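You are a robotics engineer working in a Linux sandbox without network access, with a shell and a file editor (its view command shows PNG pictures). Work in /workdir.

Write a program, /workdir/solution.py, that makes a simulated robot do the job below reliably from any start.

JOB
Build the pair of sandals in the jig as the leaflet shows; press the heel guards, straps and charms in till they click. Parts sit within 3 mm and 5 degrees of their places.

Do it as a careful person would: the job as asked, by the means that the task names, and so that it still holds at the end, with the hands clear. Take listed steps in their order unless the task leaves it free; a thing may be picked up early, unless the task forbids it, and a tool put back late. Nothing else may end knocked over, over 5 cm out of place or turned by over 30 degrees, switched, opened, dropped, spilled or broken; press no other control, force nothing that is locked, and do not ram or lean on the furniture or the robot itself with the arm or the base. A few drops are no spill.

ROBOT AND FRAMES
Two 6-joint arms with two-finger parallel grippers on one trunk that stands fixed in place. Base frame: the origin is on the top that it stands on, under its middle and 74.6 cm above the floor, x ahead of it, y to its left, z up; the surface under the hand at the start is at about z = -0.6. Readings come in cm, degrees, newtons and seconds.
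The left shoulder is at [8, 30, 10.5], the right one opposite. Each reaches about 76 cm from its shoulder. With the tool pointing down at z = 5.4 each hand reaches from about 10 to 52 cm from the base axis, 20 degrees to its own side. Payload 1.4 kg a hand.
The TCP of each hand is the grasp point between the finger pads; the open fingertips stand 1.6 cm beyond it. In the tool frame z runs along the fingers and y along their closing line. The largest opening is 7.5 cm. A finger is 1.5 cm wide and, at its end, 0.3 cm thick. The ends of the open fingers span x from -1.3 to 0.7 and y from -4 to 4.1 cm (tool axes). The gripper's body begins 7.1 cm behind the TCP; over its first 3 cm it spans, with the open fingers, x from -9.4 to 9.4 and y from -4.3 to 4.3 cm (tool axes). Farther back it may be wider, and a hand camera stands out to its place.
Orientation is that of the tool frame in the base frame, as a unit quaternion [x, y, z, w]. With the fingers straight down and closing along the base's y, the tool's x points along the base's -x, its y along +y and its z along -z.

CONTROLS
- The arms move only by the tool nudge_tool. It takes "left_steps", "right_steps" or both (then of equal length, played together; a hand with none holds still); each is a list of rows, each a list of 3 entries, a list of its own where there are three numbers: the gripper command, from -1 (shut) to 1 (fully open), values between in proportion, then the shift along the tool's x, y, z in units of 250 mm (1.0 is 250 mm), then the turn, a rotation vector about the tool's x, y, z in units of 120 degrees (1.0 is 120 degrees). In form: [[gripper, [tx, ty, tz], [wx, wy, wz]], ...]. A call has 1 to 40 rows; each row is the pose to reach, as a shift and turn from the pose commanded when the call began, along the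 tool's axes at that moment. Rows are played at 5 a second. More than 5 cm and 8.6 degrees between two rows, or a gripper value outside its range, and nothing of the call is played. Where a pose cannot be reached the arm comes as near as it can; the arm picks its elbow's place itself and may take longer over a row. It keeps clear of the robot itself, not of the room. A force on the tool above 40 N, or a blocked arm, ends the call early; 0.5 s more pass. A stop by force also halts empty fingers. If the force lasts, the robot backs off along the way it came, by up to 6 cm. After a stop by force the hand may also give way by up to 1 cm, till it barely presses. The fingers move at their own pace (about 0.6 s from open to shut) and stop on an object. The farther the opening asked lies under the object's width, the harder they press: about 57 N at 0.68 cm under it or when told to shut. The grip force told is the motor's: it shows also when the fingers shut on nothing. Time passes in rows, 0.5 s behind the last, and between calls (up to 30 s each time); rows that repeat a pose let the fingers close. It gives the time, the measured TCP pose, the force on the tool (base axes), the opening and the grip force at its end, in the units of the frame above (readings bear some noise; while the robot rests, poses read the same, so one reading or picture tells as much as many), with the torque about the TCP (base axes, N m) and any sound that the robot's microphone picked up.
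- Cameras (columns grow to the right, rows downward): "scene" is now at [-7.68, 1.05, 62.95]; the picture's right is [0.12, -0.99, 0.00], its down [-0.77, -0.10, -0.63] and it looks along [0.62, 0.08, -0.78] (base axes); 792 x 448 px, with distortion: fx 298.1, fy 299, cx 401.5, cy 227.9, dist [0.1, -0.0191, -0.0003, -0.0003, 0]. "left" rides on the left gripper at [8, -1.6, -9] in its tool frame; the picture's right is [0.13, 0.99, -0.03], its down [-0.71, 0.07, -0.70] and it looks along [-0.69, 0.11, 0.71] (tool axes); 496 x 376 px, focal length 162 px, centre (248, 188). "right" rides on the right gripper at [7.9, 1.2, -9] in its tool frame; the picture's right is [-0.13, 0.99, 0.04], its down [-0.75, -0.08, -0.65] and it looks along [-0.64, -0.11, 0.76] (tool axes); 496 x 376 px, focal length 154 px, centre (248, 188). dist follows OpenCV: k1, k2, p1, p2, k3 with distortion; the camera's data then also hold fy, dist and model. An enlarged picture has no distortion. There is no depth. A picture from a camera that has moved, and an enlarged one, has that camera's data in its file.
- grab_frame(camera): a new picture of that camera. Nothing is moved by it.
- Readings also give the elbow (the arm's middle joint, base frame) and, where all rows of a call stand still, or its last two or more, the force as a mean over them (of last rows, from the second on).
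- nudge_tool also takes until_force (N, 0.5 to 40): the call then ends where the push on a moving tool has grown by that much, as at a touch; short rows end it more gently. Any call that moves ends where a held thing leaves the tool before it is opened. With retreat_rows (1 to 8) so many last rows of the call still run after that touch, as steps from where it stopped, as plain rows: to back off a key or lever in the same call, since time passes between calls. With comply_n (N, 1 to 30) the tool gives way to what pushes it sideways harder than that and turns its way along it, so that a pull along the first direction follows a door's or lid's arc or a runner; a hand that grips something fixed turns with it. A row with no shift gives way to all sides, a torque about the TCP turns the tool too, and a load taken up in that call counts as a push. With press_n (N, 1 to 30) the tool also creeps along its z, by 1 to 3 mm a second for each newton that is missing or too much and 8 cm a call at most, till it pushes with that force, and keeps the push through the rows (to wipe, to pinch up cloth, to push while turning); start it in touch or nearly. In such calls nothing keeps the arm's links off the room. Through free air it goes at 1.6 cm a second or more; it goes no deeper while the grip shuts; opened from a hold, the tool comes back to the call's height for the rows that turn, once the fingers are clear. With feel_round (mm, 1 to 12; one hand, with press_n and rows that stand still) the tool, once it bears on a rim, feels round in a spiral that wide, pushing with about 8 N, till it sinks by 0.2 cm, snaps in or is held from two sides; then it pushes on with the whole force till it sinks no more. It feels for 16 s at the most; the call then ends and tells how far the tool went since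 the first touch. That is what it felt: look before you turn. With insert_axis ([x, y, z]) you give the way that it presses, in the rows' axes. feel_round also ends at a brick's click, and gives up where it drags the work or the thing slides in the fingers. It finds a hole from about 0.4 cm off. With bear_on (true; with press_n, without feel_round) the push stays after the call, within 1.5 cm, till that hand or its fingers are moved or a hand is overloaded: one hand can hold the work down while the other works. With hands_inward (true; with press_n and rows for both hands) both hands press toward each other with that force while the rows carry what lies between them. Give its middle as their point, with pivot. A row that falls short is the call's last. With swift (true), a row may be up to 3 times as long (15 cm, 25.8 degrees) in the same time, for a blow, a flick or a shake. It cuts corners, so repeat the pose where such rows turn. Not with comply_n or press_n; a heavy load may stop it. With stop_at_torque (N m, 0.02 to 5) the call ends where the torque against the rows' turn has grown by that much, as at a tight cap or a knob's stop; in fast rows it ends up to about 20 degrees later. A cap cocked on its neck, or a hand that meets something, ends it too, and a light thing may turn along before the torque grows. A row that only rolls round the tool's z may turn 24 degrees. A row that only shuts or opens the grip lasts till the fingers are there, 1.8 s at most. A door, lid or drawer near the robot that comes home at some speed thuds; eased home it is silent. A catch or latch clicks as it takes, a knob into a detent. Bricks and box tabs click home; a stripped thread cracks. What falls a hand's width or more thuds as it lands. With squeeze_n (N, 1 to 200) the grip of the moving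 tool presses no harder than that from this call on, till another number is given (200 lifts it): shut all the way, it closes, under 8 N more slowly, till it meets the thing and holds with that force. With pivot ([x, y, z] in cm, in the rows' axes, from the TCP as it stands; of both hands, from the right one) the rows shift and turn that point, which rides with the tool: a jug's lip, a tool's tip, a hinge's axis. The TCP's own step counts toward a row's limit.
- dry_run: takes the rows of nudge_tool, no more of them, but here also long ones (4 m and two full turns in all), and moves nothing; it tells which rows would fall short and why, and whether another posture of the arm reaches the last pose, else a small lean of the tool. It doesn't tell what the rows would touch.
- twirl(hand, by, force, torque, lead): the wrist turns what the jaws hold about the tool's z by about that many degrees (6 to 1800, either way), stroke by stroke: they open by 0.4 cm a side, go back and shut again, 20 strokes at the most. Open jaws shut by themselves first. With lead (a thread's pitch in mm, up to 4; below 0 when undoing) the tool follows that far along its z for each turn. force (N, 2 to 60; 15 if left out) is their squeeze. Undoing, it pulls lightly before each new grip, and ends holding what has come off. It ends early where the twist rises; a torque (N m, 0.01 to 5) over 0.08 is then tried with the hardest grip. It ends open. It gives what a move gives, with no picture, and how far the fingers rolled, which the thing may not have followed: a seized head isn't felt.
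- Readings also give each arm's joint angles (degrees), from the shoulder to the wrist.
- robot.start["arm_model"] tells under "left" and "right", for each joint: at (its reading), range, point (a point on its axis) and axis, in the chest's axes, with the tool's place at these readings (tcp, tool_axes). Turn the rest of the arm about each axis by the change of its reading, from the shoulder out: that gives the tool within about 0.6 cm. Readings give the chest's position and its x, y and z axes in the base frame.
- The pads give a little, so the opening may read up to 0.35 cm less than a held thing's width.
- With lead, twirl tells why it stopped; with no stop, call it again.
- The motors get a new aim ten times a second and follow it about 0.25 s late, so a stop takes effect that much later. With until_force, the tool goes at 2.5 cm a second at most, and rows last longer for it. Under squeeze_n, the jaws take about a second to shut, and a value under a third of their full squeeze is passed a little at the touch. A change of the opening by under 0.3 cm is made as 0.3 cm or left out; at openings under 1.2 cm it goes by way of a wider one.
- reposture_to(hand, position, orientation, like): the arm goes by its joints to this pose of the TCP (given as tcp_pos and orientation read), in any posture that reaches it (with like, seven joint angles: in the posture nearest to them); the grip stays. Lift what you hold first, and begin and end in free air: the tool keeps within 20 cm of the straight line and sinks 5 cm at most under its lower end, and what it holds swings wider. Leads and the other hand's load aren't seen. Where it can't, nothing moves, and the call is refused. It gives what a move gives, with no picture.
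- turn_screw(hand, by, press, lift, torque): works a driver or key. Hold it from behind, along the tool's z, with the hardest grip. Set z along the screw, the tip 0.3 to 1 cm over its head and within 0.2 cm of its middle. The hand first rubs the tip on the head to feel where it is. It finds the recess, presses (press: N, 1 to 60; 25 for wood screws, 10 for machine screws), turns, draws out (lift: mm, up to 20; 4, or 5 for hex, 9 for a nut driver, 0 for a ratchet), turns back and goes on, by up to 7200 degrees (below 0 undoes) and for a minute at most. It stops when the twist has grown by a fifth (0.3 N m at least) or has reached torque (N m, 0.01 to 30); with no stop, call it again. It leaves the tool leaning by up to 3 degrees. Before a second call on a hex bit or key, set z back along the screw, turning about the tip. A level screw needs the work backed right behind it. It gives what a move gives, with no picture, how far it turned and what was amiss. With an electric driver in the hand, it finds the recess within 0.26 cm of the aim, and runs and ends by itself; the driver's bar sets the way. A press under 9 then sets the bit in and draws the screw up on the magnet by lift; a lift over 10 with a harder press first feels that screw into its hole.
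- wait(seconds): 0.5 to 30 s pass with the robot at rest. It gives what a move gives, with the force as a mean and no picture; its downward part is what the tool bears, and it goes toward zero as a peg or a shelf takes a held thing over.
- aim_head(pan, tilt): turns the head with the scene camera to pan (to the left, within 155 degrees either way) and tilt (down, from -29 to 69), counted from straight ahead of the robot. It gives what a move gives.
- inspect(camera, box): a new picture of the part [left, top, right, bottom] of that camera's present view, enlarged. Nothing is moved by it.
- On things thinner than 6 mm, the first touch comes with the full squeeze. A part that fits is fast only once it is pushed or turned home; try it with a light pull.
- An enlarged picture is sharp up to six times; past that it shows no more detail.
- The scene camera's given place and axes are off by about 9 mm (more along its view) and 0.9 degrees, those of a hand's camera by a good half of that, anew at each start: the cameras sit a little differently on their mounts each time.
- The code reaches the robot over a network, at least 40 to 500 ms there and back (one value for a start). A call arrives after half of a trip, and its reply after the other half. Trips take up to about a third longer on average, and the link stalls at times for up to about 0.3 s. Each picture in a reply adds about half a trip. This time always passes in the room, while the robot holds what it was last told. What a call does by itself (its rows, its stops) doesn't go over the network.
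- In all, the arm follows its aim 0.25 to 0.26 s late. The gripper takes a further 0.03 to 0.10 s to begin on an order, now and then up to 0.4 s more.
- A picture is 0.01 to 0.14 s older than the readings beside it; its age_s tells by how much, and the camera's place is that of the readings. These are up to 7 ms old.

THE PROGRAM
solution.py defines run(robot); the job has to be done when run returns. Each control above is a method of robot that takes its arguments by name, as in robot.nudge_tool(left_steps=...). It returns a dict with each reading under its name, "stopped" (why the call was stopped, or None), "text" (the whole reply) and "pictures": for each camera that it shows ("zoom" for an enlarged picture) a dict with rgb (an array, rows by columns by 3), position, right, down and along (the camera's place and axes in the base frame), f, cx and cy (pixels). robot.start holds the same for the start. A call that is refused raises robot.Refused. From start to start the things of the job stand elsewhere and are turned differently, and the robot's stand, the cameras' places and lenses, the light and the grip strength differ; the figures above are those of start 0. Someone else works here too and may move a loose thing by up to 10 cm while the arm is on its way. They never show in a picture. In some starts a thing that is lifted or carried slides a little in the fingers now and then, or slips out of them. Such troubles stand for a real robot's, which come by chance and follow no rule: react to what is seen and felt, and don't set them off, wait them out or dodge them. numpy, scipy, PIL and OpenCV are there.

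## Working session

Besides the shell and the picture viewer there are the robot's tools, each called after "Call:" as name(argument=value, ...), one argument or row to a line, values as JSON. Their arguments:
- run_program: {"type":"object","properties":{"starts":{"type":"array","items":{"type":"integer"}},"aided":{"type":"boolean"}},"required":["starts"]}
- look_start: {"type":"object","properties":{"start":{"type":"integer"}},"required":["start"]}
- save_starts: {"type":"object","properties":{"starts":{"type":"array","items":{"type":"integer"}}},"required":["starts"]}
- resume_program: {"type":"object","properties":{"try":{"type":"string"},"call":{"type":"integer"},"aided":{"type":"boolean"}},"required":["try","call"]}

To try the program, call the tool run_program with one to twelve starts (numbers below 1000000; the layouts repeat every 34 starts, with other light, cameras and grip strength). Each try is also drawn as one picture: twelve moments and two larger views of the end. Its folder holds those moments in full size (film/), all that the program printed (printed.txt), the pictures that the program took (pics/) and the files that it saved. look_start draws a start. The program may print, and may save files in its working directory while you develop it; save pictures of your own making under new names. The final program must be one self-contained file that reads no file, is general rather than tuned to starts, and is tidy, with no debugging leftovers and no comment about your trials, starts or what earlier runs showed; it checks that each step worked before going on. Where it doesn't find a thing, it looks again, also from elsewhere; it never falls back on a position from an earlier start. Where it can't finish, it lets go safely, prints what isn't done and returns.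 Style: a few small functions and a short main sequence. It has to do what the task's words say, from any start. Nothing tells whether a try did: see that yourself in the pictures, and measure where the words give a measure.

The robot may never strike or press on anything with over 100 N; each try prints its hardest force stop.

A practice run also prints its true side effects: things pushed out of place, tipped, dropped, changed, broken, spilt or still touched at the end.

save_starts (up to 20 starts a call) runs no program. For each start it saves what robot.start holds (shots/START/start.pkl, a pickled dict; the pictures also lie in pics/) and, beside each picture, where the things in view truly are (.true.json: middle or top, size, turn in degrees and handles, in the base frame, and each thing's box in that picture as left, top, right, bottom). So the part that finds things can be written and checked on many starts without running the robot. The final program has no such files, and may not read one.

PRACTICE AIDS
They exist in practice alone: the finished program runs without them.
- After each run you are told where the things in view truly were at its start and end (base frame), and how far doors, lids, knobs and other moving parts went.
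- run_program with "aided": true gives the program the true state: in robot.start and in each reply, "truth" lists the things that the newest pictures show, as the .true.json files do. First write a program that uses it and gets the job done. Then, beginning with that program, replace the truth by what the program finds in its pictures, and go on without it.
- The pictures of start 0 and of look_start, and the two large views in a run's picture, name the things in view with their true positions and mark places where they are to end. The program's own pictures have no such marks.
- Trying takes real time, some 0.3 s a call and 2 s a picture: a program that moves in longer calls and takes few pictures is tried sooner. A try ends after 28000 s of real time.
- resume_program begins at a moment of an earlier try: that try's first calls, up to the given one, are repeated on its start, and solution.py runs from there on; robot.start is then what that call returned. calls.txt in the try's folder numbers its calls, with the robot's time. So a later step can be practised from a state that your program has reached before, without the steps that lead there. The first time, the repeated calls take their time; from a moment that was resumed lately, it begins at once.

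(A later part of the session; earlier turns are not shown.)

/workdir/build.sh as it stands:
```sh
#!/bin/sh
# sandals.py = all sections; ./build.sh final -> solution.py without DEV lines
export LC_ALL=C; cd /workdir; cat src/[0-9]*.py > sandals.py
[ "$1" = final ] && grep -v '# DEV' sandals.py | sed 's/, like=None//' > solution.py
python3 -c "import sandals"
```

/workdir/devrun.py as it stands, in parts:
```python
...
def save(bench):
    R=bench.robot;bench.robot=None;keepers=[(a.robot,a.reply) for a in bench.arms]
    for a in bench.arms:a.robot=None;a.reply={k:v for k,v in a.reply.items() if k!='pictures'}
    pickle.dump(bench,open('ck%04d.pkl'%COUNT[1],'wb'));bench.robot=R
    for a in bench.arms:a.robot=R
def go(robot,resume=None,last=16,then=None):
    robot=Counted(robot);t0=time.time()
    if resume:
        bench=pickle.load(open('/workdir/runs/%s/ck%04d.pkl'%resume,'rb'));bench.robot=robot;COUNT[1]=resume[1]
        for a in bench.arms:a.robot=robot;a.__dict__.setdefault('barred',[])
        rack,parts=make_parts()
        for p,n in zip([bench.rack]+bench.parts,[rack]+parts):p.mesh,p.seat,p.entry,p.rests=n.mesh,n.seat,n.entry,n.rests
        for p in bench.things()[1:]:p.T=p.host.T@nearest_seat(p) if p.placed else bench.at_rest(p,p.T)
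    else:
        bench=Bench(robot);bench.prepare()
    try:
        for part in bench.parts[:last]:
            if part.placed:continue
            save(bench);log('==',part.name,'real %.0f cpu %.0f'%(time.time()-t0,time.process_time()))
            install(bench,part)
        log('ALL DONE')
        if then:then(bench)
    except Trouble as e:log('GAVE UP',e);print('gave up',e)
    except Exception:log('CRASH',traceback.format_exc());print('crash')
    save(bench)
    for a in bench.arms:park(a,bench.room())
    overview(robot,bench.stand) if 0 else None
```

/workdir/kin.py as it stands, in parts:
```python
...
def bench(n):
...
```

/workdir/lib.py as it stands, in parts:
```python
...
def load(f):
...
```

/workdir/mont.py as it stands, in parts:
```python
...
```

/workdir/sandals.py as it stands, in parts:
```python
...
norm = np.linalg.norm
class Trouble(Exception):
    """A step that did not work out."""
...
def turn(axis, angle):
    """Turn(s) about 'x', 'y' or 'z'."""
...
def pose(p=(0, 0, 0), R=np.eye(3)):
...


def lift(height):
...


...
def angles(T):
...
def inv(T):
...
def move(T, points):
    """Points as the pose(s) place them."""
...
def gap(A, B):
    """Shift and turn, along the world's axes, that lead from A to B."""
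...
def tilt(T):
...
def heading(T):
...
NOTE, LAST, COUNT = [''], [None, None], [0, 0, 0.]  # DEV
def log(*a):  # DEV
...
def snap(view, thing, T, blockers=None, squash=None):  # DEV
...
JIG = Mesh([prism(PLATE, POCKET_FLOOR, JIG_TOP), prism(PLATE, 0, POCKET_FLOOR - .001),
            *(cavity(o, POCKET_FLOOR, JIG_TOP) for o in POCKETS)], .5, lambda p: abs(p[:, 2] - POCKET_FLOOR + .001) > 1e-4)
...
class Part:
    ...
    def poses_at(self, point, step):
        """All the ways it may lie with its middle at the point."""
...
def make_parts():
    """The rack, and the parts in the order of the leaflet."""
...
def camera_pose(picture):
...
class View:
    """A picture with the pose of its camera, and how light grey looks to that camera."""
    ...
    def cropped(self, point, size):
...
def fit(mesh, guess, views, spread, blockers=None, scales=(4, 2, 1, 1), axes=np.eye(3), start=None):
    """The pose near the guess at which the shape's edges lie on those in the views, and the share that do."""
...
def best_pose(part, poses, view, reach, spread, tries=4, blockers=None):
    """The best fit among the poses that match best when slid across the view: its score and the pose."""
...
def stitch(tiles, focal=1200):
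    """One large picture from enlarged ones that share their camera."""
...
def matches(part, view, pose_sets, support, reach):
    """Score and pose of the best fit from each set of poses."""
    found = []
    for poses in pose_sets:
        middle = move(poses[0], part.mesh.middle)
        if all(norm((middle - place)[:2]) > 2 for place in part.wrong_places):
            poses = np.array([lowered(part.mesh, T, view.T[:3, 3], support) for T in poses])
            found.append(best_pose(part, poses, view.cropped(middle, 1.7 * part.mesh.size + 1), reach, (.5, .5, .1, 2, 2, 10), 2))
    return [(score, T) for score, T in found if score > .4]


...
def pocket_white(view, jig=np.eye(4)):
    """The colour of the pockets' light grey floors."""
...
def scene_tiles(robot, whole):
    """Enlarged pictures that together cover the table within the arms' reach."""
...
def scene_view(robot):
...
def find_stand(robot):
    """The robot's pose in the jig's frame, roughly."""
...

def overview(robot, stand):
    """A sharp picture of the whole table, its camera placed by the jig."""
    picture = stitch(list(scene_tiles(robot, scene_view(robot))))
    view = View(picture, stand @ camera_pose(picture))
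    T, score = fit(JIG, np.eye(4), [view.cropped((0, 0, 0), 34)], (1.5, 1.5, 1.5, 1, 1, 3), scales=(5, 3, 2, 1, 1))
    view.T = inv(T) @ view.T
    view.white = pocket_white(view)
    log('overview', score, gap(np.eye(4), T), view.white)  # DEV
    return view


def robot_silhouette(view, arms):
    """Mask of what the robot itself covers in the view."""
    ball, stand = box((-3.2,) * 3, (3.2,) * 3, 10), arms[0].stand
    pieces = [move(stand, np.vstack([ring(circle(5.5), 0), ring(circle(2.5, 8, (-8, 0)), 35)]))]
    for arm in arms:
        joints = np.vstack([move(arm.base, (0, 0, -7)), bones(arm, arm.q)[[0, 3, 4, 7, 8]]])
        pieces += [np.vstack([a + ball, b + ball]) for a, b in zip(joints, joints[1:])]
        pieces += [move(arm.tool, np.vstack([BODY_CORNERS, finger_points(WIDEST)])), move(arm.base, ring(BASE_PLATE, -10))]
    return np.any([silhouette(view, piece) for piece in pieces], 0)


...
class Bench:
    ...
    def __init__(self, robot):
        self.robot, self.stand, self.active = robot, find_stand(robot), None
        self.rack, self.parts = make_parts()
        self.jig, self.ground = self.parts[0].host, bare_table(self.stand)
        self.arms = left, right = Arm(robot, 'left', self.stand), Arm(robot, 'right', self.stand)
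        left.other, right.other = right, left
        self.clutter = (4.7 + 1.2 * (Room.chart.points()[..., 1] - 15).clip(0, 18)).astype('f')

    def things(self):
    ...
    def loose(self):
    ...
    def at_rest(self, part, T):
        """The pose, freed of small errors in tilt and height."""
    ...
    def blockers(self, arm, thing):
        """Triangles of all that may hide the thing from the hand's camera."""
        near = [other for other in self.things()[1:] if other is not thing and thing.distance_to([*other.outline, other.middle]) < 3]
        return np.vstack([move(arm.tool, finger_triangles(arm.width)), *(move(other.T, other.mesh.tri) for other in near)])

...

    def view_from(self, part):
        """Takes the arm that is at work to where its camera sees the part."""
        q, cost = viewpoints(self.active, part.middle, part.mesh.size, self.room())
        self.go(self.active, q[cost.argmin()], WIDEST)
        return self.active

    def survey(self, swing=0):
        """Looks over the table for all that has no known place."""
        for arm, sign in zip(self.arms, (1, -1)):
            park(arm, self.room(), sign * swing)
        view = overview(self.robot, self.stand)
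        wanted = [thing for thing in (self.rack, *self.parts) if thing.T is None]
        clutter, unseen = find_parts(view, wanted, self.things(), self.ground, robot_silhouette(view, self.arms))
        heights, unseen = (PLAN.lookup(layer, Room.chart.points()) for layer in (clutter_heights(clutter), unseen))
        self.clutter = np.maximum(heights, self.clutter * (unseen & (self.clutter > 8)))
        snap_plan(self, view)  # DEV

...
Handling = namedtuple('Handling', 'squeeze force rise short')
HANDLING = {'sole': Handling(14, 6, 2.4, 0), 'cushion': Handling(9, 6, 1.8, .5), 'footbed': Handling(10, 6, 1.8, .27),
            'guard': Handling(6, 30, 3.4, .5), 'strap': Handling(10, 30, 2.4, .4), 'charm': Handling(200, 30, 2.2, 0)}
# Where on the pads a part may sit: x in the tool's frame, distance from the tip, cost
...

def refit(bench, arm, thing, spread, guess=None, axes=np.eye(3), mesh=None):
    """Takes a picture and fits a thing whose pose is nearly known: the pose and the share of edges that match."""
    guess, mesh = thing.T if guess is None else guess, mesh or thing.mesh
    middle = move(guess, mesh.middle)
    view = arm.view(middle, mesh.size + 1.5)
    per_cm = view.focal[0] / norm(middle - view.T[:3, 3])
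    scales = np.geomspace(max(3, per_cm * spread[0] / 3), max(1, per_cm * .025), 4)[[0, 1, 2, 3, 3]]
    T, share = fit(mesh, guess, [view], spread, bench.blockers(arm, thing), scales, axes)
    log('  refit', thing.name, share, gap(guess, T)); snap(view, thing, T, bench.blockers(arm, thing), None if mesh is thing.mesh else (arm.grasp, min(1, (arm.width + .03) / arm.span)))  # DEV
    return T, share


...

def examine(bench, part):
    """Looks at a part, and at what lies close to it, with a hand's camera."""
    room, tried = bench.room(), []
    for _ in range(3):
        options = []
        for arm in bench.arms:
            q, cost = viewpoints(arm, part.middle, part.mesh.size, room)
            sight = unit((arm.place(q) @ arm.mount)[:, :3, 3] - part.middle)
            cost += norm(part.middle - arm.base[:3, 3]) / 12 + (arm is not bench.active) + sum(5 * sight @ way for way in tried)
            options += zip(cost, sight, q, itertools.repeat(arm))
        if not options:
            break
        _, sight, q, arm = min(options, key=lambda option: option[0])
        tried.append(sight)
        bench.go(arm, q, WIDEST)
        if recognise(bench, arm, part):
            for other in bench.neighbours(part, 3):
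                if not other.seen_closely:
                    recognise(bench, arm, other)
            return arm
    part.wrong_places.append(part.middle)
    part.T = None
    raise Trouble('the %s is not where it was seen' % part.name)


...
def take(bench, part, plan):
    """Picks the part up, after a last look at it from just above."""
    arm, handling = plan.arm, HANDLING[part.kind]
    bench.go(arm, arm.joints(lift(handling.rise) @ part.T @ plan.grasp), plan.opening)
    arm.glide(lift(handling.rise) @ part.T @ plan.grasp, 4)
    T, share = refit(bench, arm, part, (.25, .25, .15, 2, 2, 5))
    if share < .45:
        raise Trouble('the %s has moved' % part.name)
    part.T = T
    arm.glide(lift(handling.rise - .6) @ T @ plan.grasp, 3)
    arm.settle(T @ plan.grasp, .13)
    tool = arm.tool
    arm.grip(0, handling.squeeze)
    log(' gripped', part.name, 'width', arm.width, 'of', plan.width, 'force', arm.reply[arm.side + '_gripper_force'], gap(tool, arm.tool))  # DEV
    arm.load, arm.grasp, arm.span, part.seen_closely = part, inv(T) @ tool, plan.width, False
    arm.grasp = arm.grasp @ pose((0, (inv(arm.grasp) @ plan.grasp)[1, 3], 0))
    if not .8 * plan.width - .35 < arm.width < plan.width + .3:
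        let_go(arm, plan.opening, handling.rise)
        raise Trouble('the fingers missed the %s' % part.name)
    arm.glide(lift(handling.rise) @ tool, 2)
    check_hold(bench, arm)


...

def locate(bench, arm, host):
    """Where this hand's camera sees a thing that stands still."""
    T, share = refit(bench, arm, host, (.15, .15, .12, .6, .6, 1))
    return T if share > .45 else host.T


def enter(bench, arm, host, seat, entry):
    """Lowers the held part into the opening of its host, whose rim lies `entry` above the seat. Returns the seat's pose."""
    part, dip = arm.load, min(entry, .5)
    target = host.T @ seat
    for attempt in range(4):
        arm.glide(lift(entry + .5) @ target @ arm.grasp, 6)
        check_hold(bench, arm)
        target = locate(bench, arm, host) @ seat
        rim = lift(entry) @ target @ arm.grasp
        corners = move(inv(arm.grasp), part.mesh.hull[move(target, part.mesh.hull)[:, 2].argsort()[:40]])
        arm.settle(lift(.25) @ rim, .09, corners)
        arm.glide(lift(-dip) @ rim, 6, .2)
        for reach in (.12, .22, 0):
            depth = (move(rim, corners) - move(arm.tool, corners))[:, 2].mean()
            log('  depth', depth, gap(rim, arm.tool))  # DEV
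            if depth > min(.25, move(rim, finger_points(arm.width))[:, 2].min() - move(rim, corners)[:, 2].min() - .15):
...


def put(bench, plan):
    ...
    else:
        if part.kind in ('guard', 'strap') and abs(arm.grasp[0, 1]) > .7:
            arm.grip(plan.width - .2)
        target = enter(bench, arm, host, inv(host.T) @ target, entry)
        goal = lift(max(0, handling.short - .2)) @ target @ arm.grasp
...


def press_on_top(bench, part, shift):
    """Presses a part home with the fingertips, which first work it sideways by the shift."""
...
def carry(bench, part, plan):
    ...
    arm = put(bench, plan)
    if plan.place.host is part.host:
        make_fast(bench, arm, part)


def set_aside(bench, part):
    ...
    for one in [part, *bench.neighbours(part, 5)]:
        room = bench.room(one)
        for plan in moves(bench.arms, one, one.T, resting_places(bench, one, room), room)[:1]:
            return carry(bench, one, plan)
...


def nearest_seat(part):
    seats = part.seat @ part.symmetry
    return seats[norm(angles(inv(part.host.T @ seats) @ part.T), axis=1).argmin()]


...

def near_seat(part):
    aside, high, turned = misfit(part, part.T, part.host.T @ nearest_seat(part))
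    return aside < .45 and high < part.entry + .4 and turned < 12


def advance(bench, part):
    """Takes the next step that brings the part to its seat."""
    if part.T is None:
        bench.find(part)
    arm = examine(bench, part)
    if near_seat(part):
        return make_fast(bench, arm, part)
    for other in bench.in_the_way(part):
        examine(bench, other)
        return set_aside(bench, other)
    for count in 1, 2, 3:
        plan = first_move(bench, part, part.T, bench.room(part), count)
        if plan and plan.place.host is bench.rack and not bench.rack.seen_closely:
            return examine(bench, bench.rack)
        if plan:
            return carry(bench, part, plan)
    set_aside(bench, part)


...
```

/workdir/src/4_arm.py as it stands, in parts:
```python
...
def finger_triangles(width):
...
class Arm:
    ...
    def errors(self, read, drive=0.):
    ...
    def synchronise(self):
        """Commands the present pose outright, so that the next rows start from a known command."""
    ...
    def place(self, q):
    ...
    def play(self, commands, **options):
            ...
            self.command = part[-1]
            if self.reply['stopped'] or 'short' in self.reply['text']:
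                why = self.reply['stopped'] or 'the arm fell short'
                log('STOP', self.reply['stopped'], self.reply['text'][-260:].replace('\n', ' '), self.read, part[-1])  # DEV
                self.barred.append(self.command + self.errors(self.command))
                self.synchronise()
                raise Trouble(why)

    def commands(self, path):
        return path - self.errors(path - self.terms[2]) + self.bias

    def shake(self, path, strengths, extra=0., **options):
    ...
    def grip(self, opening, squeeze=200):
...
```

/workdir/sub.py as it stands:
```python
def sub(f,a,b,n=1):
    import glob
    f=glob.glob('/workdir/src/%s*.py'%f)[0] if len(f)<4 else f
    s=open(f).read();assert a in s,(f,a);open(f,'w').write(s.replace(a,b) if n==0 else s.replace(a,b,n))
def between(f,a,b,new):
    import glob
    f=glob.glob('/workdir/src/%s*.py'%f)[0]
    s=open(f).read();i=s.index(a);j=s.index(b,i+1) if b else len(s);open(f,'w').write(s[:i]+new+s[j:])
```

```bash
cd /workdir && export OPENBLAS_NUM_THREADS=1
cat > e.py <<'E'
from sub import *
sub('9_',"""        if part.kind in ('guard', 'strap') and abs(arm.grasp[0, 1]) > .7:
            arm.grip(plan.width - .2)
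""","")
sub('9_',"""    arm.grip(0, handling.squeeze)
""","""    if part.kind in ('guard', 'strap') and plan.place.host is part.host and abs(plan.grasp[0, 1]) > .7:
        arm.grip(plan.width + .25)
        arm.grip(plan.width - .14)  # any tighter, and it would be too narrow for its slots
    else:
        arm.grip(0, handling.squeeze)
""")
sub('9_',"if not .8 * plan.width - .35 < arm.width","if not (.5 if part.kind == 'strap' else .8) * plan.width - .35 < arm.width")
sub('8_',"'strap': Handling(10,","'strap': Handling(6,")
between('4_',"            if self.reply['stopped'] or","    def commands",'''            if self.reply['stopped'] or 'short' in self.reply['text']:
                why = self.reply['stopped'] or 'the arm fell short'
                log('STOP', self.reply['stopped'], self.reply['text'][:0], self.read, part[-1])  # DEV
                if not self.reply['stopped']:
                    self.barred.append(self.command + self.errors(self.command))
                self.synchronise()
                if 'squeeze_n' not in options:
                    raise Trouble(why)

''')
sub('9_',"""        room = bench.room(one)
        for plan""","""        if not one.seen_closely:
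            examine(bench, one)
        room = bench.room(one)
        for plan""")
sub('9_',"""        examine(bench, other)
        return set_aside""","""        return set_aside""")
sub('9_',"""    if share < .45:
        raise""","""    if share < .45:
        part.seen_closely = False
        raise""")
between('7_',"def overview","def robot_silhouette",'''def overview(robot, stand, earlier=None):
    """A sharp picture of the whole table. Its camera is placed by the jig, or as in an earlier one."""
    picture = stitch(list(scene_tiles(robot, scene_view(robot))))
    if earlier:
        return View(picture, *earlier)
    view = View(picture, stand @ camera_pose(picture))
    T, score = fit(JIG, np.eye(4), [view.cropped((0, 0, 0), 34)], (1.5, 1.5, 1.5, 1, 1, 3), scales=(5, 3, 2, 1, 1))
    view.T = inv(T) @ view.T
    view.white = pocket_white(view)
    log('overview', score, gap(np.eye(4), T), view.white)  # DEV
    return view


''')
sub('7_',"""        view = overview(self.robot, self.stand)
""","""        view = overview(self.robot, self.stand, self.scene_camera)
        self.scene_camera = view.T, view.white
""")
sub('7_',"self.robot, self.stand, self.active = robot, find_stand(robot), None","self.robot, self.stand, self.active, self.scene_camera = robot, find_stand(robot), None, None")
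sub('devrun.py',"COUNT[1]=resume[1]\n","""COUNT[1]=resume[1]
        if not hasattr(bench,'scene_camera'):
            import glob;v=pickle.load(open(sorted(glob.glob('/workdir/runs/02*_start7/plan00*.pkl'))[-1],'rb'))['view'];bench.scene_camera=v.T,v.white
""")
E
python3 e.py; ./build.sh; ./S 9 031_start7 537; ls runs/02*_start7/plan*.pkl
```

```text
runs/024_start7/plan0026.pkl
runs/025_start7/plan0026.pkl
```

Call:
resume_program(
  try="031_start7",
  call=537,
)

```text
start 7: the program ran to its end; ended at 1207 s after 72 calls; force stops 0; side effects: none; picture: runs/036_start7/film.png
truly, at the start (base frame, cm): left-foot sandal sole middle [29.0, 44.7, 0.3], turned 100.0 degrees; round heel cushion middle [23.6, -0.7, -0.4], turned 90.0 degrees; square toe cushion middle [17.6, 22.0, -0.4], turned -73.0 degrees; left-foot footbed middle [20.5, 35.2, -0.3], turned -113.0 degrees; right-foot sandal sole middle [38.3, -39.3, 0.3], turned 128.0 degrees; round heel cushion middle [21.3, -27.7, -0.4], turned 146.0 degrees; square toe cushion middle [25.6, -15.0, -0.4], turned -42.0 degrees; right-foot footbed middle [38.4, -20.1, -0.3], turned -78.0 degrees; orange heel guard middle [14.5, -5.2, 0.3], turned -178.0 degrees; orange sandal strap middle [32.0, 24.3, 1.6], turned 178.0 degrees; yellow star charm middle [18.6, 17.5, 0.0], turned -152.0 degrees; blue ball charm middle [24.0, 20.9, 0.0], turned 92.0 degrees; white cloud charm middle [42.0, -18.4, 0.7], turned -133.0 degrees; teal heel guard middle [19.0, 10.6, 0.3], turned -50.0 degrees; teal sandal strap middle [52.1, -23.1, 1.6], turned -21.0 degrees; purple flower charm middle [46.2, -11.2, 0.0], turned -169.0 degrees
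truly, at the end (base frame, cm): left-foot sandal sole middle [35.4, 10.4, 0.7], turned -85.0 degrees; left-foot footbed middle [35.6, 10.4, 1.7], turned -85.0 degrees; right-foot sandal sole middle [36.2, 0.4, 0.7], turned -86.0 degrees; right-foot footbed middle [36.5, 0.5, 1.7], turned -86.0 degrees; orange heel guard middle [29.0, 9.9, 3.2], turned 96.0 degrees; orange sandal strap middle [32.0, 24.3, 1.6], turned 178.0 degrees; yellow star charm middle [18.6, 17.5, 0.0], turned -152.0 degrees; blue ball charm middle [24.0, 20.9, 0.0], turned 92.0 degrees; white cloud charm middle [35.9, -35.6, -0.2], turned 5.0 degrees; teal heel guard middle [8.8, 12.4, 0.3], turned -10.0 degrees; teal sandal strap middle [52.1, -23.1, 1.6], turned -21.0 degrees; purple flower charm middle [46.2, -11.2, 0.0], turned -169.0 degrees; red heart charm middle [42.7, 23.7, 0.0], turned 30.0 degrees; green diamond charm middle [34.5, 37.4, 0.0], turned 119.0 degrees; leaflet middle [56.8, 42.1, 12.5], turned -91.0 degrees
orange heel guard: the orange heel guard is not in its seat
orange heel guard: the orange heel guard is not where it was seen
orange heel guard: no hand gets at the orange heel guard
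orange heel guard: the orange heel guard has moved
gave up the orange heel guard could not be fitted
```

```bash
cd /workdir && W=200 ./L 036_start7 | head -50
```

```text
537 == orange guard real 0 cpu 1
539 rec orange guard .91 [.09 -.51 -.06 .18 .52 -8.34] tilt .55 low -.08
539 direct orange guard left 1.47 sole [-5. -5.63] tilt .0 .0 tool .0 .0 lean 0 w 4.89 5.99
542 refit orange guard .72 [-.08 -.04 -.01 .49 .06 .03]
546 STOP stopped in row 2 (left hand): the held thing left the tool; the commanded pose is now the measured one [-64.89 31.58 86.7 63. 1.6 -8.4] [-65. 31.39 86.56 62.91 1.48 -8.18]
547 gripped orange guard width 4.64 of 4.89 force 2.2 [-.02 .02 -.04 .02 .01 .09]
549 refit orange guard .66 [.12 .09 -.15 -.24 -.22 -.31]
549 put orange guard left sole .01 lean .0 grasp off [.09 -.04 -.09 -.2 .23 -.49]
552 refit orange guard .73 [-. -. -.04 -.32 -.11 -.19]
553 refit left sole .46 [.09 -.12 .16 .5 .22 .53]
556 depth .17 [-. .13 -.17 .11 -.31 -.15]
557 depth .47 [-.06 .05 -.46 .62 .24 .02]
561 refit left sole .57 [.03 -.08 .07 -.05 .29 .91]
562 refit orange guard .2 [.01 -.02 -.1 .07 -1.52 2.06]
562 misfit orange guard .2 .03 -.04 2.06 clicked False
563 rec orange guard .49 [.92 -2.57 4.11 -.33 -115.04 -113.7] tilt 89.21 low 2.79
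563 TROUBLE orange guard the orange guard is not in its seat
565 rec orange guard .31 [.06 .79 2.96 79.48 -19.91 -9.41] tilt 81.82 low 1.68
567 rec orange guard .33 [-.41 .62 2.54 90.96 18.79 19.73] tilt 92.26 low 1.09
570 rec orange guard .24 [-.18 .45 -1.26 4.59 1.17 -17.77] tilt 4.72 low -.29
570 TROUBLE orange guard the orange guard is not where it was seen
593 rec orange guard .46 [-.74 3.71 -.7 -6.41 12.17 159.46] tilt 78.06 low 2.32
595 rec orange guard .45 [-.71 3.68 -.72 -4.28 10.38 159.94] tilt 79.3 low 2.29
598 rec orange guard .58 [.22 4.24 -3.58 161.53 -54.04 -41.01] tilt 76.62 low 1.72
598 TROUBLE orange guard no hand gets at the orange guard
601 rec orange guard .34 [-.98 -1.27 -1.47 5.16 95.38 -82.59] tilt 9.01 low .02
603 rec orange guard .37 [-1.06 -1.44 -1.16 6.25 95.46 -89.59] tilt 9.64 low .3
605 rec orange guard .54 [-.14 -1.81 .25 -101.68 -37.9 130.24] tilt 18.03 low 1.36
605 direct orange guard left 3.25 sole [-5. -5.63] tilt 18.03 .0 tool 20.84 6.0 lean 0 w 4.89 5.99
608 refit orange guard .12 [-.12 -. .02 -.58 2.09 -2.74]
608 TROUBLE orange guard the orange guard has moved
608 GAVE UP the orange guard could not be fitted
```

```bash
cd /workdir && python3 snaps.py 3 036_start7 552 553 562 565 567 598
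```

```text
(no output)
```

View /workdir/v/a.png

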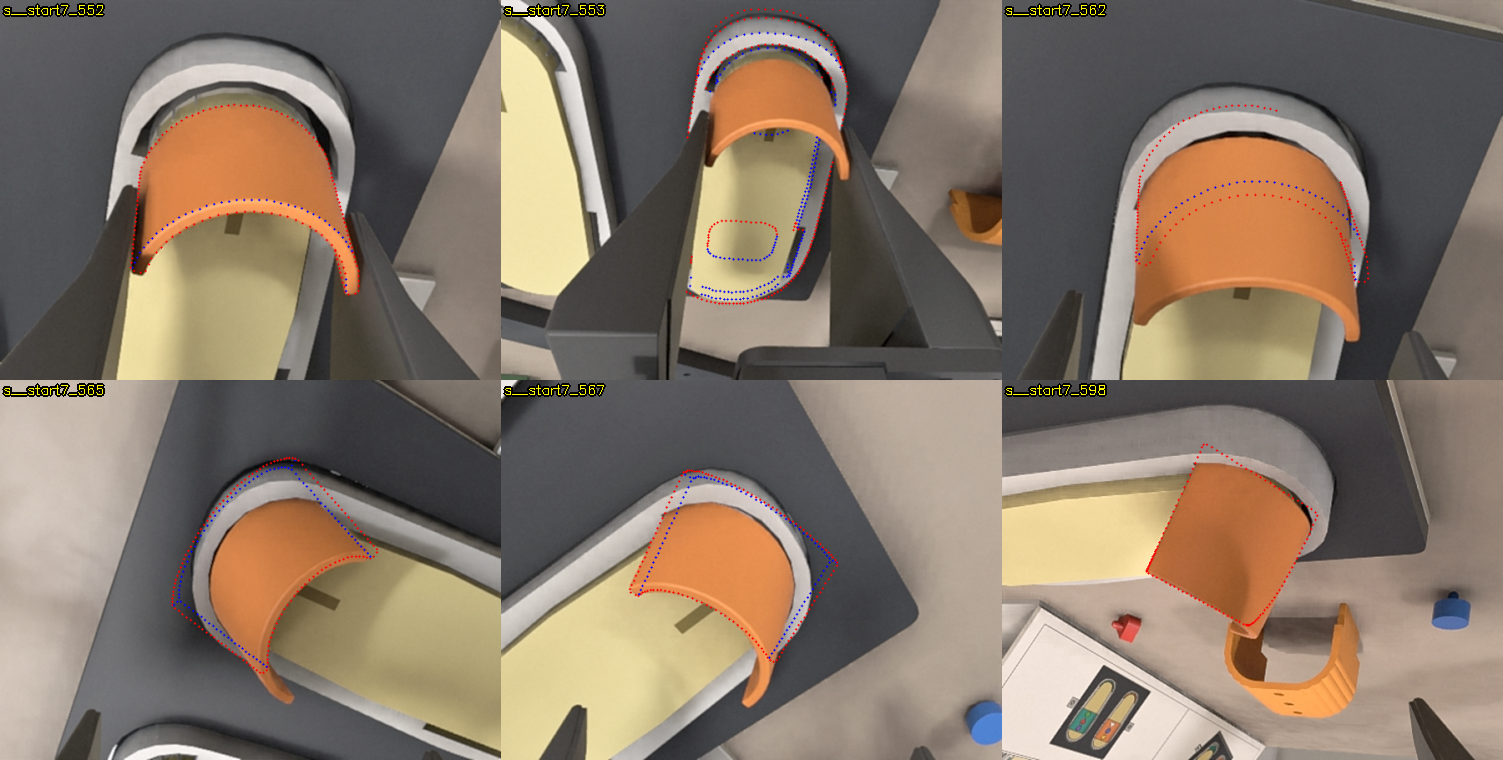

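```bash
cd /workdir && export OPENBLAS_NUM_THREADS=1 && cat > e.py <<'E'
from sub import *
between('9_',"def refit","def examine",'''def refit(bench, arm, thing, spread, guesses=None, axes=np.eye(3), mesh=None):
    """Takes a picture and fits a thing whose pose is nearly known: the pose and the share of edges that match."""
    guesses, mesh = np.array(guesses or [thing.T]), mesh or thing.mesh
    middles, blockers = move(guesses, mesh.middle), bench.blockers(arm, thing)
    view = arm.view(middles.mean(0), mesh.size + 1.5 + np.ptp(middles[:, 2]))
    per_cm = view.focal[0] / norm(middles[0] - view.T[:3, 3])
    scales = np.geomspace(max(3, per_cm * spread[0] / 3), max(1, per_cm * .025), 4)[[0, 1, 2, 3, 3]]
    T, share = max((fit(mesh, guess, [view], spread, blockers, scales, axes) for guess in guesses), key=lambda found: found[1])
    log('  refit', thing.name, share, gap(guesses[0], T)); snap(view, thing, T, blockers, None if mesh is thing.mesh else (arm.grasp, min(1, (arm.width + .03) / arm.span)))  # DEV
    return T, share


def locate(bench, arm, host):
    """Where this hand's camera sees a thing that stands still."""
    T, share = refit(bench, arm, host, (.15, .15, .12, .6, .6, 1))
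    return T if share > .45 else host.T


def nearest_seat(part):
    return part.seats[norm(angles(inv(part.seats) @ part.T), axis=1).argmin()]


def misfit(part):
    """How far a part is from its seat: sideways, upward at its worst corner, and turned about the vertical."""
    seat, hull = nearest_seat(part), part.mesh.hull
    off = gap(seat @ pose(part.mesh.middle), part.T @ pose(part.mesh.middle))
    return norm(off[:2]), (move(part.T, hull) - move(seat, hull))[:, 2].max(), abs(off[5]) * (len(part.symmetry) < 20)


def find_in_seat(bench, arm, part):
    """Looks whether a part stands in its seat, at whatever depth."""
    seen = locate(bench, arm, part.host) @ inv(part.host.T)
    guesses = [lift(height) @ seen @ nearest_seat(part) for height in np.arange(0, part.entry + .4, .25)]
    T, share = refit(bench, arm, part, (.15, .15, .2, 5, 5, 6), guesses)
    if share > .5:
        part.T, part.seen_closely = inv(seen) @ T, True
    return share > .5


def recognise(bench, arm, part):
    """Searches a close picture for a part that may lie any way round near its supposed place."""
    if part.host and part.host.placed and misfit(part)[0] < 1.5 and find_in_seat(bench, arm, part):
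        return True
    reach = 2 if part.mesh.size < 9 else 1.2
    view, fingers = arm.view(part.middle, part.mesh.size + 2 * reach), move(arm.tool, finger_triangles(arm.width))
    if part.mesh.size > 9:
        centre = pose(part.mesh.middle)
        poses = pose(part.middle) @ turn('z', heading(part.T) + np.array([-4, -2, 0, 2, 4, 176, 178, 180, 182, 184])) @ inv(centre)
        spread = 1, 1, .3, 1, 1, 10
    else:
        poses, spread = np.concatenate([part.T[None], part.poses_at(part.middle, 12)]), (1, 1, 1, 8, 8, 15)
    twins = [other for other in bench.loose() if other.kind == part.kind and part.outlines] or [part]
    (score, T), found = max(((best_pose(one, poses, view, reach, spread, 5, fingers), one) for one in twins),
                            key=lambda match: match[0][0])
    log(' recognise', part.name, '->', found.name, score, gap(part.T, T), 'tilt', tilt(T), 'low', move(T, part.mesh.hull)[:, 2].min()); snap(view, found, T)  # DEV
    if score > .6:
        part.T, found.T = found.T, T
        found.T, found.seen_closely = bench.at_rest(found, T), True
    return score > .6 and found is part


''')
between('9_','''def locate(bench, arm, host):
    """Where this hand's camera sees a thing that stands still."""
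    T, share = refit(bench, arm, host, (.15, .15, .12, .6, .6, 1))
    return T if share > .45 else host.T


def enter''',"def enter","")
sub('9_',"""    if plan.place.host is part.host:
        make_fast(bench, arm, part)""","""    if plan.place.host is part.host and find_in_seat(bench, arm, part):
        make_fast(bench, part)""")
between('9_','''def nearest_seat(part):
    seats =''',"def advance",'''def near_seat(part):
    aside, high, turned = misfit(part)
    return aside < .5 and high < part.entry + .4 and turned < 12


def make_fast(bench, part):
    """Presses on a part that lies in its seat, till it is seen to be home."""
    for pressed in range(3):
        aside, high, turned = misfit(part)
        log(' misfit', part.name, aside, high, turned, 'clicked', part.clicked)  # DEV
        if aside < .25 and high < .28 and turned < 4.5 and (part.clicked or pressed or HANDLING[part.kind].force < 10):
            part.T, part.placed = nearest_seat(part), True
            return
        if not near_seat(part):
            break
        press_on_top(bench, part, gap(part.T, nearest_seat(part)))
        examine(bench, part)
    raise Trouble('the %s is not in its seat' % part.name)


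''')
sub('9_',"""    arm = examine(bench, part)
    if near_seat(part):
        return make_fast(bench, arm, part)""","""    examine(bench, part)
    if near_seat(part):
        return make_fast(bench, part)""")
sub('9_',"            return arm\n    part.wrong","            return\n    part.wrong")
between('7_',"    def view_from","    def survey","")
sub('7_',"move(other.T, other.mesh.tri) for","move(lift(.06) @ other.T, other.mesh.tri) for")
sub('devrun.py',"    try:\n        for part","""    for n in 'advance','make_fast':
        def w(b,p,f=getattr(sandals,n)):save(b);return f(b,p)
        setattr(sandals,n,w)
    try:\n        for part""")
sub('devrun.py',"save(bench);log('=='","log('=='")
E
python3 e.py; ./build.sh; ./S 9 031_start7 537; ls -la runs/036_start7/*.pkl; du -sh runs; df -h /workdir
```

```text
-rw-r--r-- 1 agent agent 6459803 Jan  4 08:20 runs/036_start7/ck0537.pkl
-rw-r--r-- 1 agent agent 6459926 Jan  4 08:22 runs/036_start7/ck0608.pkl
-rw-r--r-- 1 agent agent 1048104 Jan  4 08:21 runs/036_start7/plan0591.pkl
977M	runs
Filesystem      Size  Used Avail Use% Mounted on
/dev/vda        252G  3.1G   79G   4% /
```

Call:
resume_program(
  try="031_start7",
  call=537,
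)

```text
start 7: the program ran to its end; ended at 1265 s after 66 calls; force stops 0; side effects: none; picture: runs/037_start7/film.png
truly, at the start (base frame, cm): left-foot sandal sole middle [29.0, 44.7, 0.3], turned 100.0 degrees; round heel cushion middle [23.6, -0.7, -0.4], turned 90.0 degrees; square toe cushion middle [17.6, 22.0, -0.4], turned -73.0 degrees; left-foot footbed middle [20.5, 35.2, -0.3], turned -113.0 degrees; right-foot sandal sole middle [38.3, -39.3, 0.3], turned 128.0 degrees; round heel cushion middle [21.3, -27.7, -0.4], turned 146.0 degrees; square toe cushion middle [25.6, -15.0, -0.4], turned -42.0 degrees; right-foot footbed middle [38.4, -20.1, -0.3], turned -78.0 degrees; orange heel guard middle [14.5, -5.2, 0.3], turned -178.0 degrees; orange sandal strap middle [32.0, 24.3, 1.6], turned 178.0 degrees; yellow star charm middle [18.6, 17.5, 0.0], turned -152.0 degrees; blue ball charm middle [24.0, 20.9, 0.0], turned 92.0 degrees; white cloud charm middle [42.0, -18.4, 0.7], turned -133.0 degrees; teal heel guard middle [19.0, 10.6, 0.3], turned -50.0 degrees; teal sandal strap middle [52.1, -23.1, 1.6], turned -21.0 degrees; purple flower charm middle [46.2, -11.2, 0.0], turned -169.0 degrees
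truly, at the end (base frame, cm): 
gave up the orange heel guard could not be fitted
```

```bash
cd /workdir && W=200 ./L 037_start7 | head -50
```

```text
537 == orange guard real 0 cpu 1
539 rec orange guard .91 [.09 -.51 -.06 .18 .52 -8.34] tilt .56 low -.07
539 aside orange guard right 4.45 None [22.87 -2.06] tilt .0 .0 tool 6.0 6.0 lean 0 w 4.89 5.99
543 refit orange guard .79 [-.05 -.02 -.02 .31 .05 .05]
548 gripped orange guard width 4.19 of 4.89 force 4.7 [.06 .1 -. -.07 .05 -.25]
550 refit orange guard .75 [.02 -. -.17 .05 .07 1.38]
550 put orange guard None .04 lean .0 grasp off [.14 .02 -.25 -.32 .23 1.08]
552 refit orange guard .85 [-.01 .01 .08 1.92 -.28 1.29]
557 rec orange guard .93 [. .18 -.03 .26 .14 -.15] tilt .3 low -.05
557 aside orange guard right 4.54 None [27.46 -2.86] tilt .0 .0 tool .0 .0 lean 0 w 4.89 5.99
560 refit orange guard .86 [.1 -.01 .02 .55 -.31 -.5]
565 gripped orange guard width 4.22 of 4.89 force 5.7 [-.05 . .03 -.01 .01 .13]
567 refit orange guard .77 [.03 -.06 -.14 -.03 -.12 -.65]
567 put orange guard None .01 lean .0 grasp off [-.07 .02 -.09 -.19 .07 -.68]
569 refit orange guard .76 [.01 . -.01 -.09 -.05 -.07]
574 rec orange guard .9 [-.01 -.09 .02 -.02 -.56 -.11] tilt .56 low -.01
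574 aside orange guard right 5.08 None [26.11 .11] tilt .0 .0 tool 6.0 6.0 lean 0 w 4.89 5.99
577 refit orange guard .88 [.09 -.08 .06 .17 -.47 .07]
580 gripped orange guard width 4.1 of 4.89 force 6.4 [.06 -.02 .01 -.08 -.02 -.13]
582 refit orange guard .85 [.01 .07 -.1 .21 -.04 .13]
582 put orange guard None .03 lean .0 grasp off [.08 .01 -.1 .04 .33 .37]
584 refit orange guard .83 [.01 . -.01 -.07 -.02 -.01]
589 rec orange guard .93 [. .16 -. .2 -.01 .27] tilt .2 low -.01
589 aside orange guard right 4.46 None [22.86 -2.54] tilt .0 .0 tool .0 .0 lean 0 w 4.89 5.99
592 refit orange guard .86 [-.08 -.14 .03 .42 -.52 -.29]
595 gripped orange guard width 4.1 of 4.89 force 18.8 [.11 .02 -. -.02 -. -.18]
597 refit orange guard .76 [.02 .01 -.04 .25 -.17 -.41]
597 put orange guard None .01 lean .0 grasp off [-.01 .01 -.01 -.08 .35 -.45]
599 refit orange guard .75 [.01 . -.02 -.09 -.03 .01]
602 GAVE UP the orange guard could not be fitted
```

```bash
cd /workdir && export OPENBLAS_NUM_THREADS=1 && cat > e.py <<'E'
from sub import *
sub('devrun.py',"p.host.T@nearest_seat(p)","nearest_seat(p)")
sub('devrun.py',"    pickle.dump(bench,open('ck%04d.pkl'%COUNT[1],'wb'));bench.robot=R","""    M=[(p,p.mesh) for p in [bench.rack]+bench.parts]
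    for p,m in M:p.mesh=None
    import gzip
    with gzip.open('ck%04d.pkl'%COUNT[1],'wb',1) as f:pickle.dump(bench,f)
    for p,m in M:p.mesh=m
    bench.robot=R""")
sub('devrun.py',"pickle.load(open('/workdir/runs/%s/ck%04d.pkl'%resume,'rb'))","loadck(*resume)")
sub('devrun.py',"def go(","""def loadck(folder,call):
    import gzip;f='/workdir/runs/%s/ck%04d.pkl'%(folder,call)
    try:bench=pickle.load(gzip.open(f))
    except gzip.BadGzipFile:bench=pickle.load(open(f,'rb'))
    rack,parts=make_parts()
    for p,n in zip([bench.rack]+bench.parts,[rack]+parts):
        p.mesh,p.seat,p.entry,p.rests=n.mesh,n.seat,n.entry,n.rests
        for k,v in n.__dict__.items():p.__dict__.setdefault(k,v)
    return bench
def go(""")
sub('devrun.py',"""        rack,parts=make_parts()
        for p,n in zip([bench.rack]+bench.parts,[rack]+parts):p.mesh,p.seat,p.entry,p.rests=n.mesh,n.seat,n.entry,n.rests
        for p in bench.things()[1:]:p.T=nearest_seat(p) if p.placed else bench.at_rest(p,p.T)
""","""        for p in bench.things()[1:]:p.T=nearest_seat(p) if p.placed else p.T
""")
E
python3 e.py; rm -rf runs/03[3-7]_start7/ck* runs/02[0-8]_start*/pics
```

```text
(no output)
```

Call:
resume_program(
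  try="031_start7",
  call=537,
)

```text
start 7: the program ran to its end; ended at 1350 s after 114 calls; force stops 0; side effects: none; picture: runs/038_start7/film.png
truly, at the start (base frame, cm): left-foot sandal sole middle [29.0, 44.7, 0.3], turned 100.0 degrees; round heel cushion middle [23.6, -0.7, -0.4], turned 90.0 degrees; square toe cushion middle [17.6, 22.0, -0.4], turned -73.0 degrees; left-foot footbed middle [20.5, 35.2, -0.3], turned -113.0 degrees; right-foot sandal sole middle [38.3, -39.3, 0.3], turned 128.0 degrees; round heel cushion middle [21.3, -27.7, -0.4], turned 146.0 degrees; square toe cushion middle [25.6, -15.0, -0.4], turned -42.0 degrees; right-foot footbed middle [38.4, -20.1, -0.3], turned -78.0 degrees; orange heel guard middle [14.5, -5.2, 0.3], turned -178.0 degrees; orange sandal strap middle [32.0, 24.3, 1.6], turned 178.0 degrees; yellow star charm middle [18.6, 17.5, 0.0], turned -152.0 degrees; blue ball charm middle [24.0, 20.9, 0.0], turned 92.0 degrees; white cloud charm middle [42.0, -18.4, 0.7], turned -133.0 degrees; teal heel guard middle [19.0, 10.6, 0.3], turned -50.0 degrees; teal sandal strap middle [52.1, -23.1, 1.6], turned -21.0 degrees; purple flower charm middle [46.2, -11.2, 0.0], turned -169.0 degrees
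truly, at the end (base frame, cm): left-foot sandal sole middle [35.5, 10.4, 0.7], turned -85.0 degrees; left-foot footbed middle [35.7, 10.4, 1.7], turned -85.0 degrees; right-foot sandal sole middle [36.2, 0.4, 0.7], turned -86.0 degrees; right-foot footbed middle [36.5, 0.5, 1.7], turned -86.0 degrees; orange heel guard middle [28.5, 9.7, 2.3], turned 96.0 degrees; orange sandal strap middle [32.0, 24.3, 1.6], turned 178.0 degrees; yellow star charm middle [18.6, 17.5, 0.0], turned -152.0 degrees; blue ball charm middle [24.0, 20.9, 0.0], turned 92.0 degrees; white cloud charm middle [35.9, -35.6, -0.2], turned 5.0 degrees; teal heel guard middle [8.8, 12.4, 0.3], turned -10.0 degrees; teal sandal strap middle [52.1, -23.1, 1.6], turned -21.0 degrees; purple flower charm middle [46.2, -11.2, 0.0], turned -169.0 degrees; red heart charm middle [42.7, 23.7, 0.0], turned 30.0 degrees; green diamond charm middle [34.5, 37.4, 0.0], turned 119.0 degrees; leaflet middle [56.8, 42.1, 12.5], turned -91.0 degrees
orange heel guard: the orange heel guard is not in its seat
orange heel guard: the orange heel guard does not go into the left sole
```

```bash
cd /workdir && W=200 ./L 038_start7 | head -60
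```

```text
537 == orange guard real 0 cpu 1
539 rec orange guard .9 [.1 -.51 -.14 .22 .86 -8.3] tilt .49 low -.07
539 direct orange guard left 1.47 sole [-5. -5.63] tilt .0 .0 tool .0 .0 lean 0 w 4.89 5.99
542 refit orange guard .72 [-.06 -.07 -. .56 -. .03]
547 STOP stopped in row 3 (left hand): the held thing left the tool; the commanded pose is now the measured one [-65.18 31.18 87. 62.82 1.37 -8.59] [-65.12 31.31 86.56 62.88 1.42 -8.39]
548 gripped orange guard width 4.64 of 4.89 force 2.2 [-.05 .05 -. -.04 .07 .02]
550 refit orange guard .65 [.09 .06 -.15 -.22 -.49 -.87]
550 put orange guard left sole .03 lean .0 grasp off [.08 -.04 -.15 -.46 .19 -1.02]
553 refit orange guard .73 [-.01 .01 -.08 -.57 -.12 -.45]
554 refit left sole .54 [.09 -.07 .14 .14 .2 .61]
558 depth .2 [-. .08 -.2 .04 -.32 -.04]
559 depth .36 [-.05 .07 -.35 .59 .08 .35]
563 refit left sole .67 [-. -.01 .02 -.07 .3 .84]
564 refit orange guard .72 [.06 -.11 1.04 -9.35 -2.82 4.55]
564 misfit orange guard .2 1.46 4.49 clicked False
568 push 7.5 [-1.0, 1.5, 4.7] [-.01 .37 -.29 .7 .47 -.64] []
569 push 15.0 [2.3, -1.2, 13.7] [-.36 .77 -.78 1.38 1.57 -.93] []
570 push 22.5 [.9, -.5, 18.0] [-.33 .74 -.84 1.5 1.85 -1.17] []
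571 push 30.0 [2.3, -1.4, 24.6] [-.45 .62 -1.05 1.27 2.68 -1.51] []
575 refit left sole .61 [-.04 -.01 . .19 -.49 1.03]
576 refit orange guard .17 [.04 -.14 1.68 -2.88 -7.96 -4.02]
577 rec orange guard .3 [-.45 -.34 -.58 -2.17 -6.58 10.68] tilt 15.28 low 1.37
579 refit left sole .66 [-.05 -.01 -.01 .13 -.47 1.04]
580 refit orange guard .19 [-.07 -. -.06 -.97 -8.42 4.99]
581 rec orange guard .29 [-.44 -.33 -.76 -1.05 -7.06 2.42] tilt 14.54 low 1.14
584 refit left sole .62 [.14 -.05 -.09 -.14 .08 1.08]
585 refit orange guard .21 [.02 .06 1.16 -.68 -2.3 3.62]
586 rec orange guard .8 [.28 -.15 -.54 -19.48 -10.98 .69] tilt 32.02 low 1.42
586 misfit orange guard .77 1.82 4.71 clicked False
586 TROUBLE orange guard the orange guard is not in its seat
589 refit left sole .65 [.04 .01 . -.14 -.73 .85]
590 refit orange guard .21 [-.12 .14 -.33 -4.5 -8.27 -8.69]
591 rec orange guard .61 [.07 -.14 -.31 -1.37 1.62 -1.88] tilt 32.62 low 1.19
591 direct orange guard left 3.03 sole [-5. -5.63] tilt 32.62 .0 tool 16.31 18.0 lean 0 w 4.89 5.99
594 refit orange guard .53 [-.18 -.02 .35 -.01 -1.82 2.49]
598 gripped orange guard width 4.86 of 4.89 force 8.5 [-. .01 -. .07 .06 -.05]
600 refit orange guard .51 [-.06 .06 .11 .39 -.6 -1.39]
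600 put orange guard left sole .21 lean .0 grasp off [-.04 -.03 .11 -.23 .24 -1.46]
603 refit orange guard .57 [. .01 .04 1.02 .06 -.19]
604 refit left sole .51 [.05 -.1 .07 .52 .23 .55]
607 depth .03 [.15 -.01 -.03 -.03 -.43 -.37]
608 depth .06 [.1 .11 -.05 .79 -.86 .26]
609 depth .06 [.16 .2 -.05 1.11 -.76 .42]
611 refit orange guard .6 [.02 -.08 .01 -1.55 -.18 -.34]
612 refit left sole .71 [.04 .03 -.03 -.09 .26 .67]
615 depth -.0 [.06 .09 .01 .43 -.58 -.05]
616 depth .01 [.07 .08 -. .92 -.86 .03]
617 depth .02 [.09 .13 -.01 .54 -.69 -.04]
619 refit orange guard .58 [.01 -.02 -. -.56 -.21 -.07]
620 refit left sole .7 [.04 .02 -.05 -.11 .41 .83]
623 depth -.04 [.06 .04 .04 .46 -.45 -.17]
624 depth -.03 [.08 .09 .04 .93 -.51 -.01]
625 depth -.02 [.05 .16 .04 1.19 -.56 .24]
627 refit orange guard .59 [. -.04 -. -.85 .03 .29]
628 refit left sole .65 [-.04 .09 -.05 -.05 .55 .93]
630 depth -.02 [-.07 -.04 .02 .39 -.13 -.48]
631 depth -.01 [-.04 -.03 .02 .88 -.48 -.11]
632 depth .01 [.01 -.05 .01 .83 -.35 .04]
632 TROUBLE orange guard the orange guard does not go into the left sole
637 refit left sole .74 [.05 -.01 .01 -.06 -.43 .47]
```

```bash
cd /workdir && W=200 ./L 038_start7 | tail -n +61; python3 snaps.py 3 038_start7 554 563 564 586 603 638
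```

```text
638 refit orange guard .73 [-.12 .02 .19 -.33 .87 .77]
638 misfit orange guard .08 .23 .77 clicked False
642 push 7.5 [1.6, -2.0, 6.9] [-.13 .01 -.06 -.31 .37 -.39] []
643 push 15.0 [-1.9, 1.9, 12.6] [-.16 .03 -.12 . .37 -.32] []
644 push 22.5 [.4, 1.2, 20.3] [-.11 -. -.16 -.65 .4 -.34] []
645 push 30.0 [1.0, 1.4, 28.6] [-.23 -.1 -.37 -.69 .58 -.35] []
649 refit left sole .67 [-.05 .05 -.01 .13 -.51 .74]
650 refit orange guard .68 [-.12 .03 .19 -.05 .96 .84]
650 misfit orange guard .07 .23 .83 clicked False
650 ALL DONE
```

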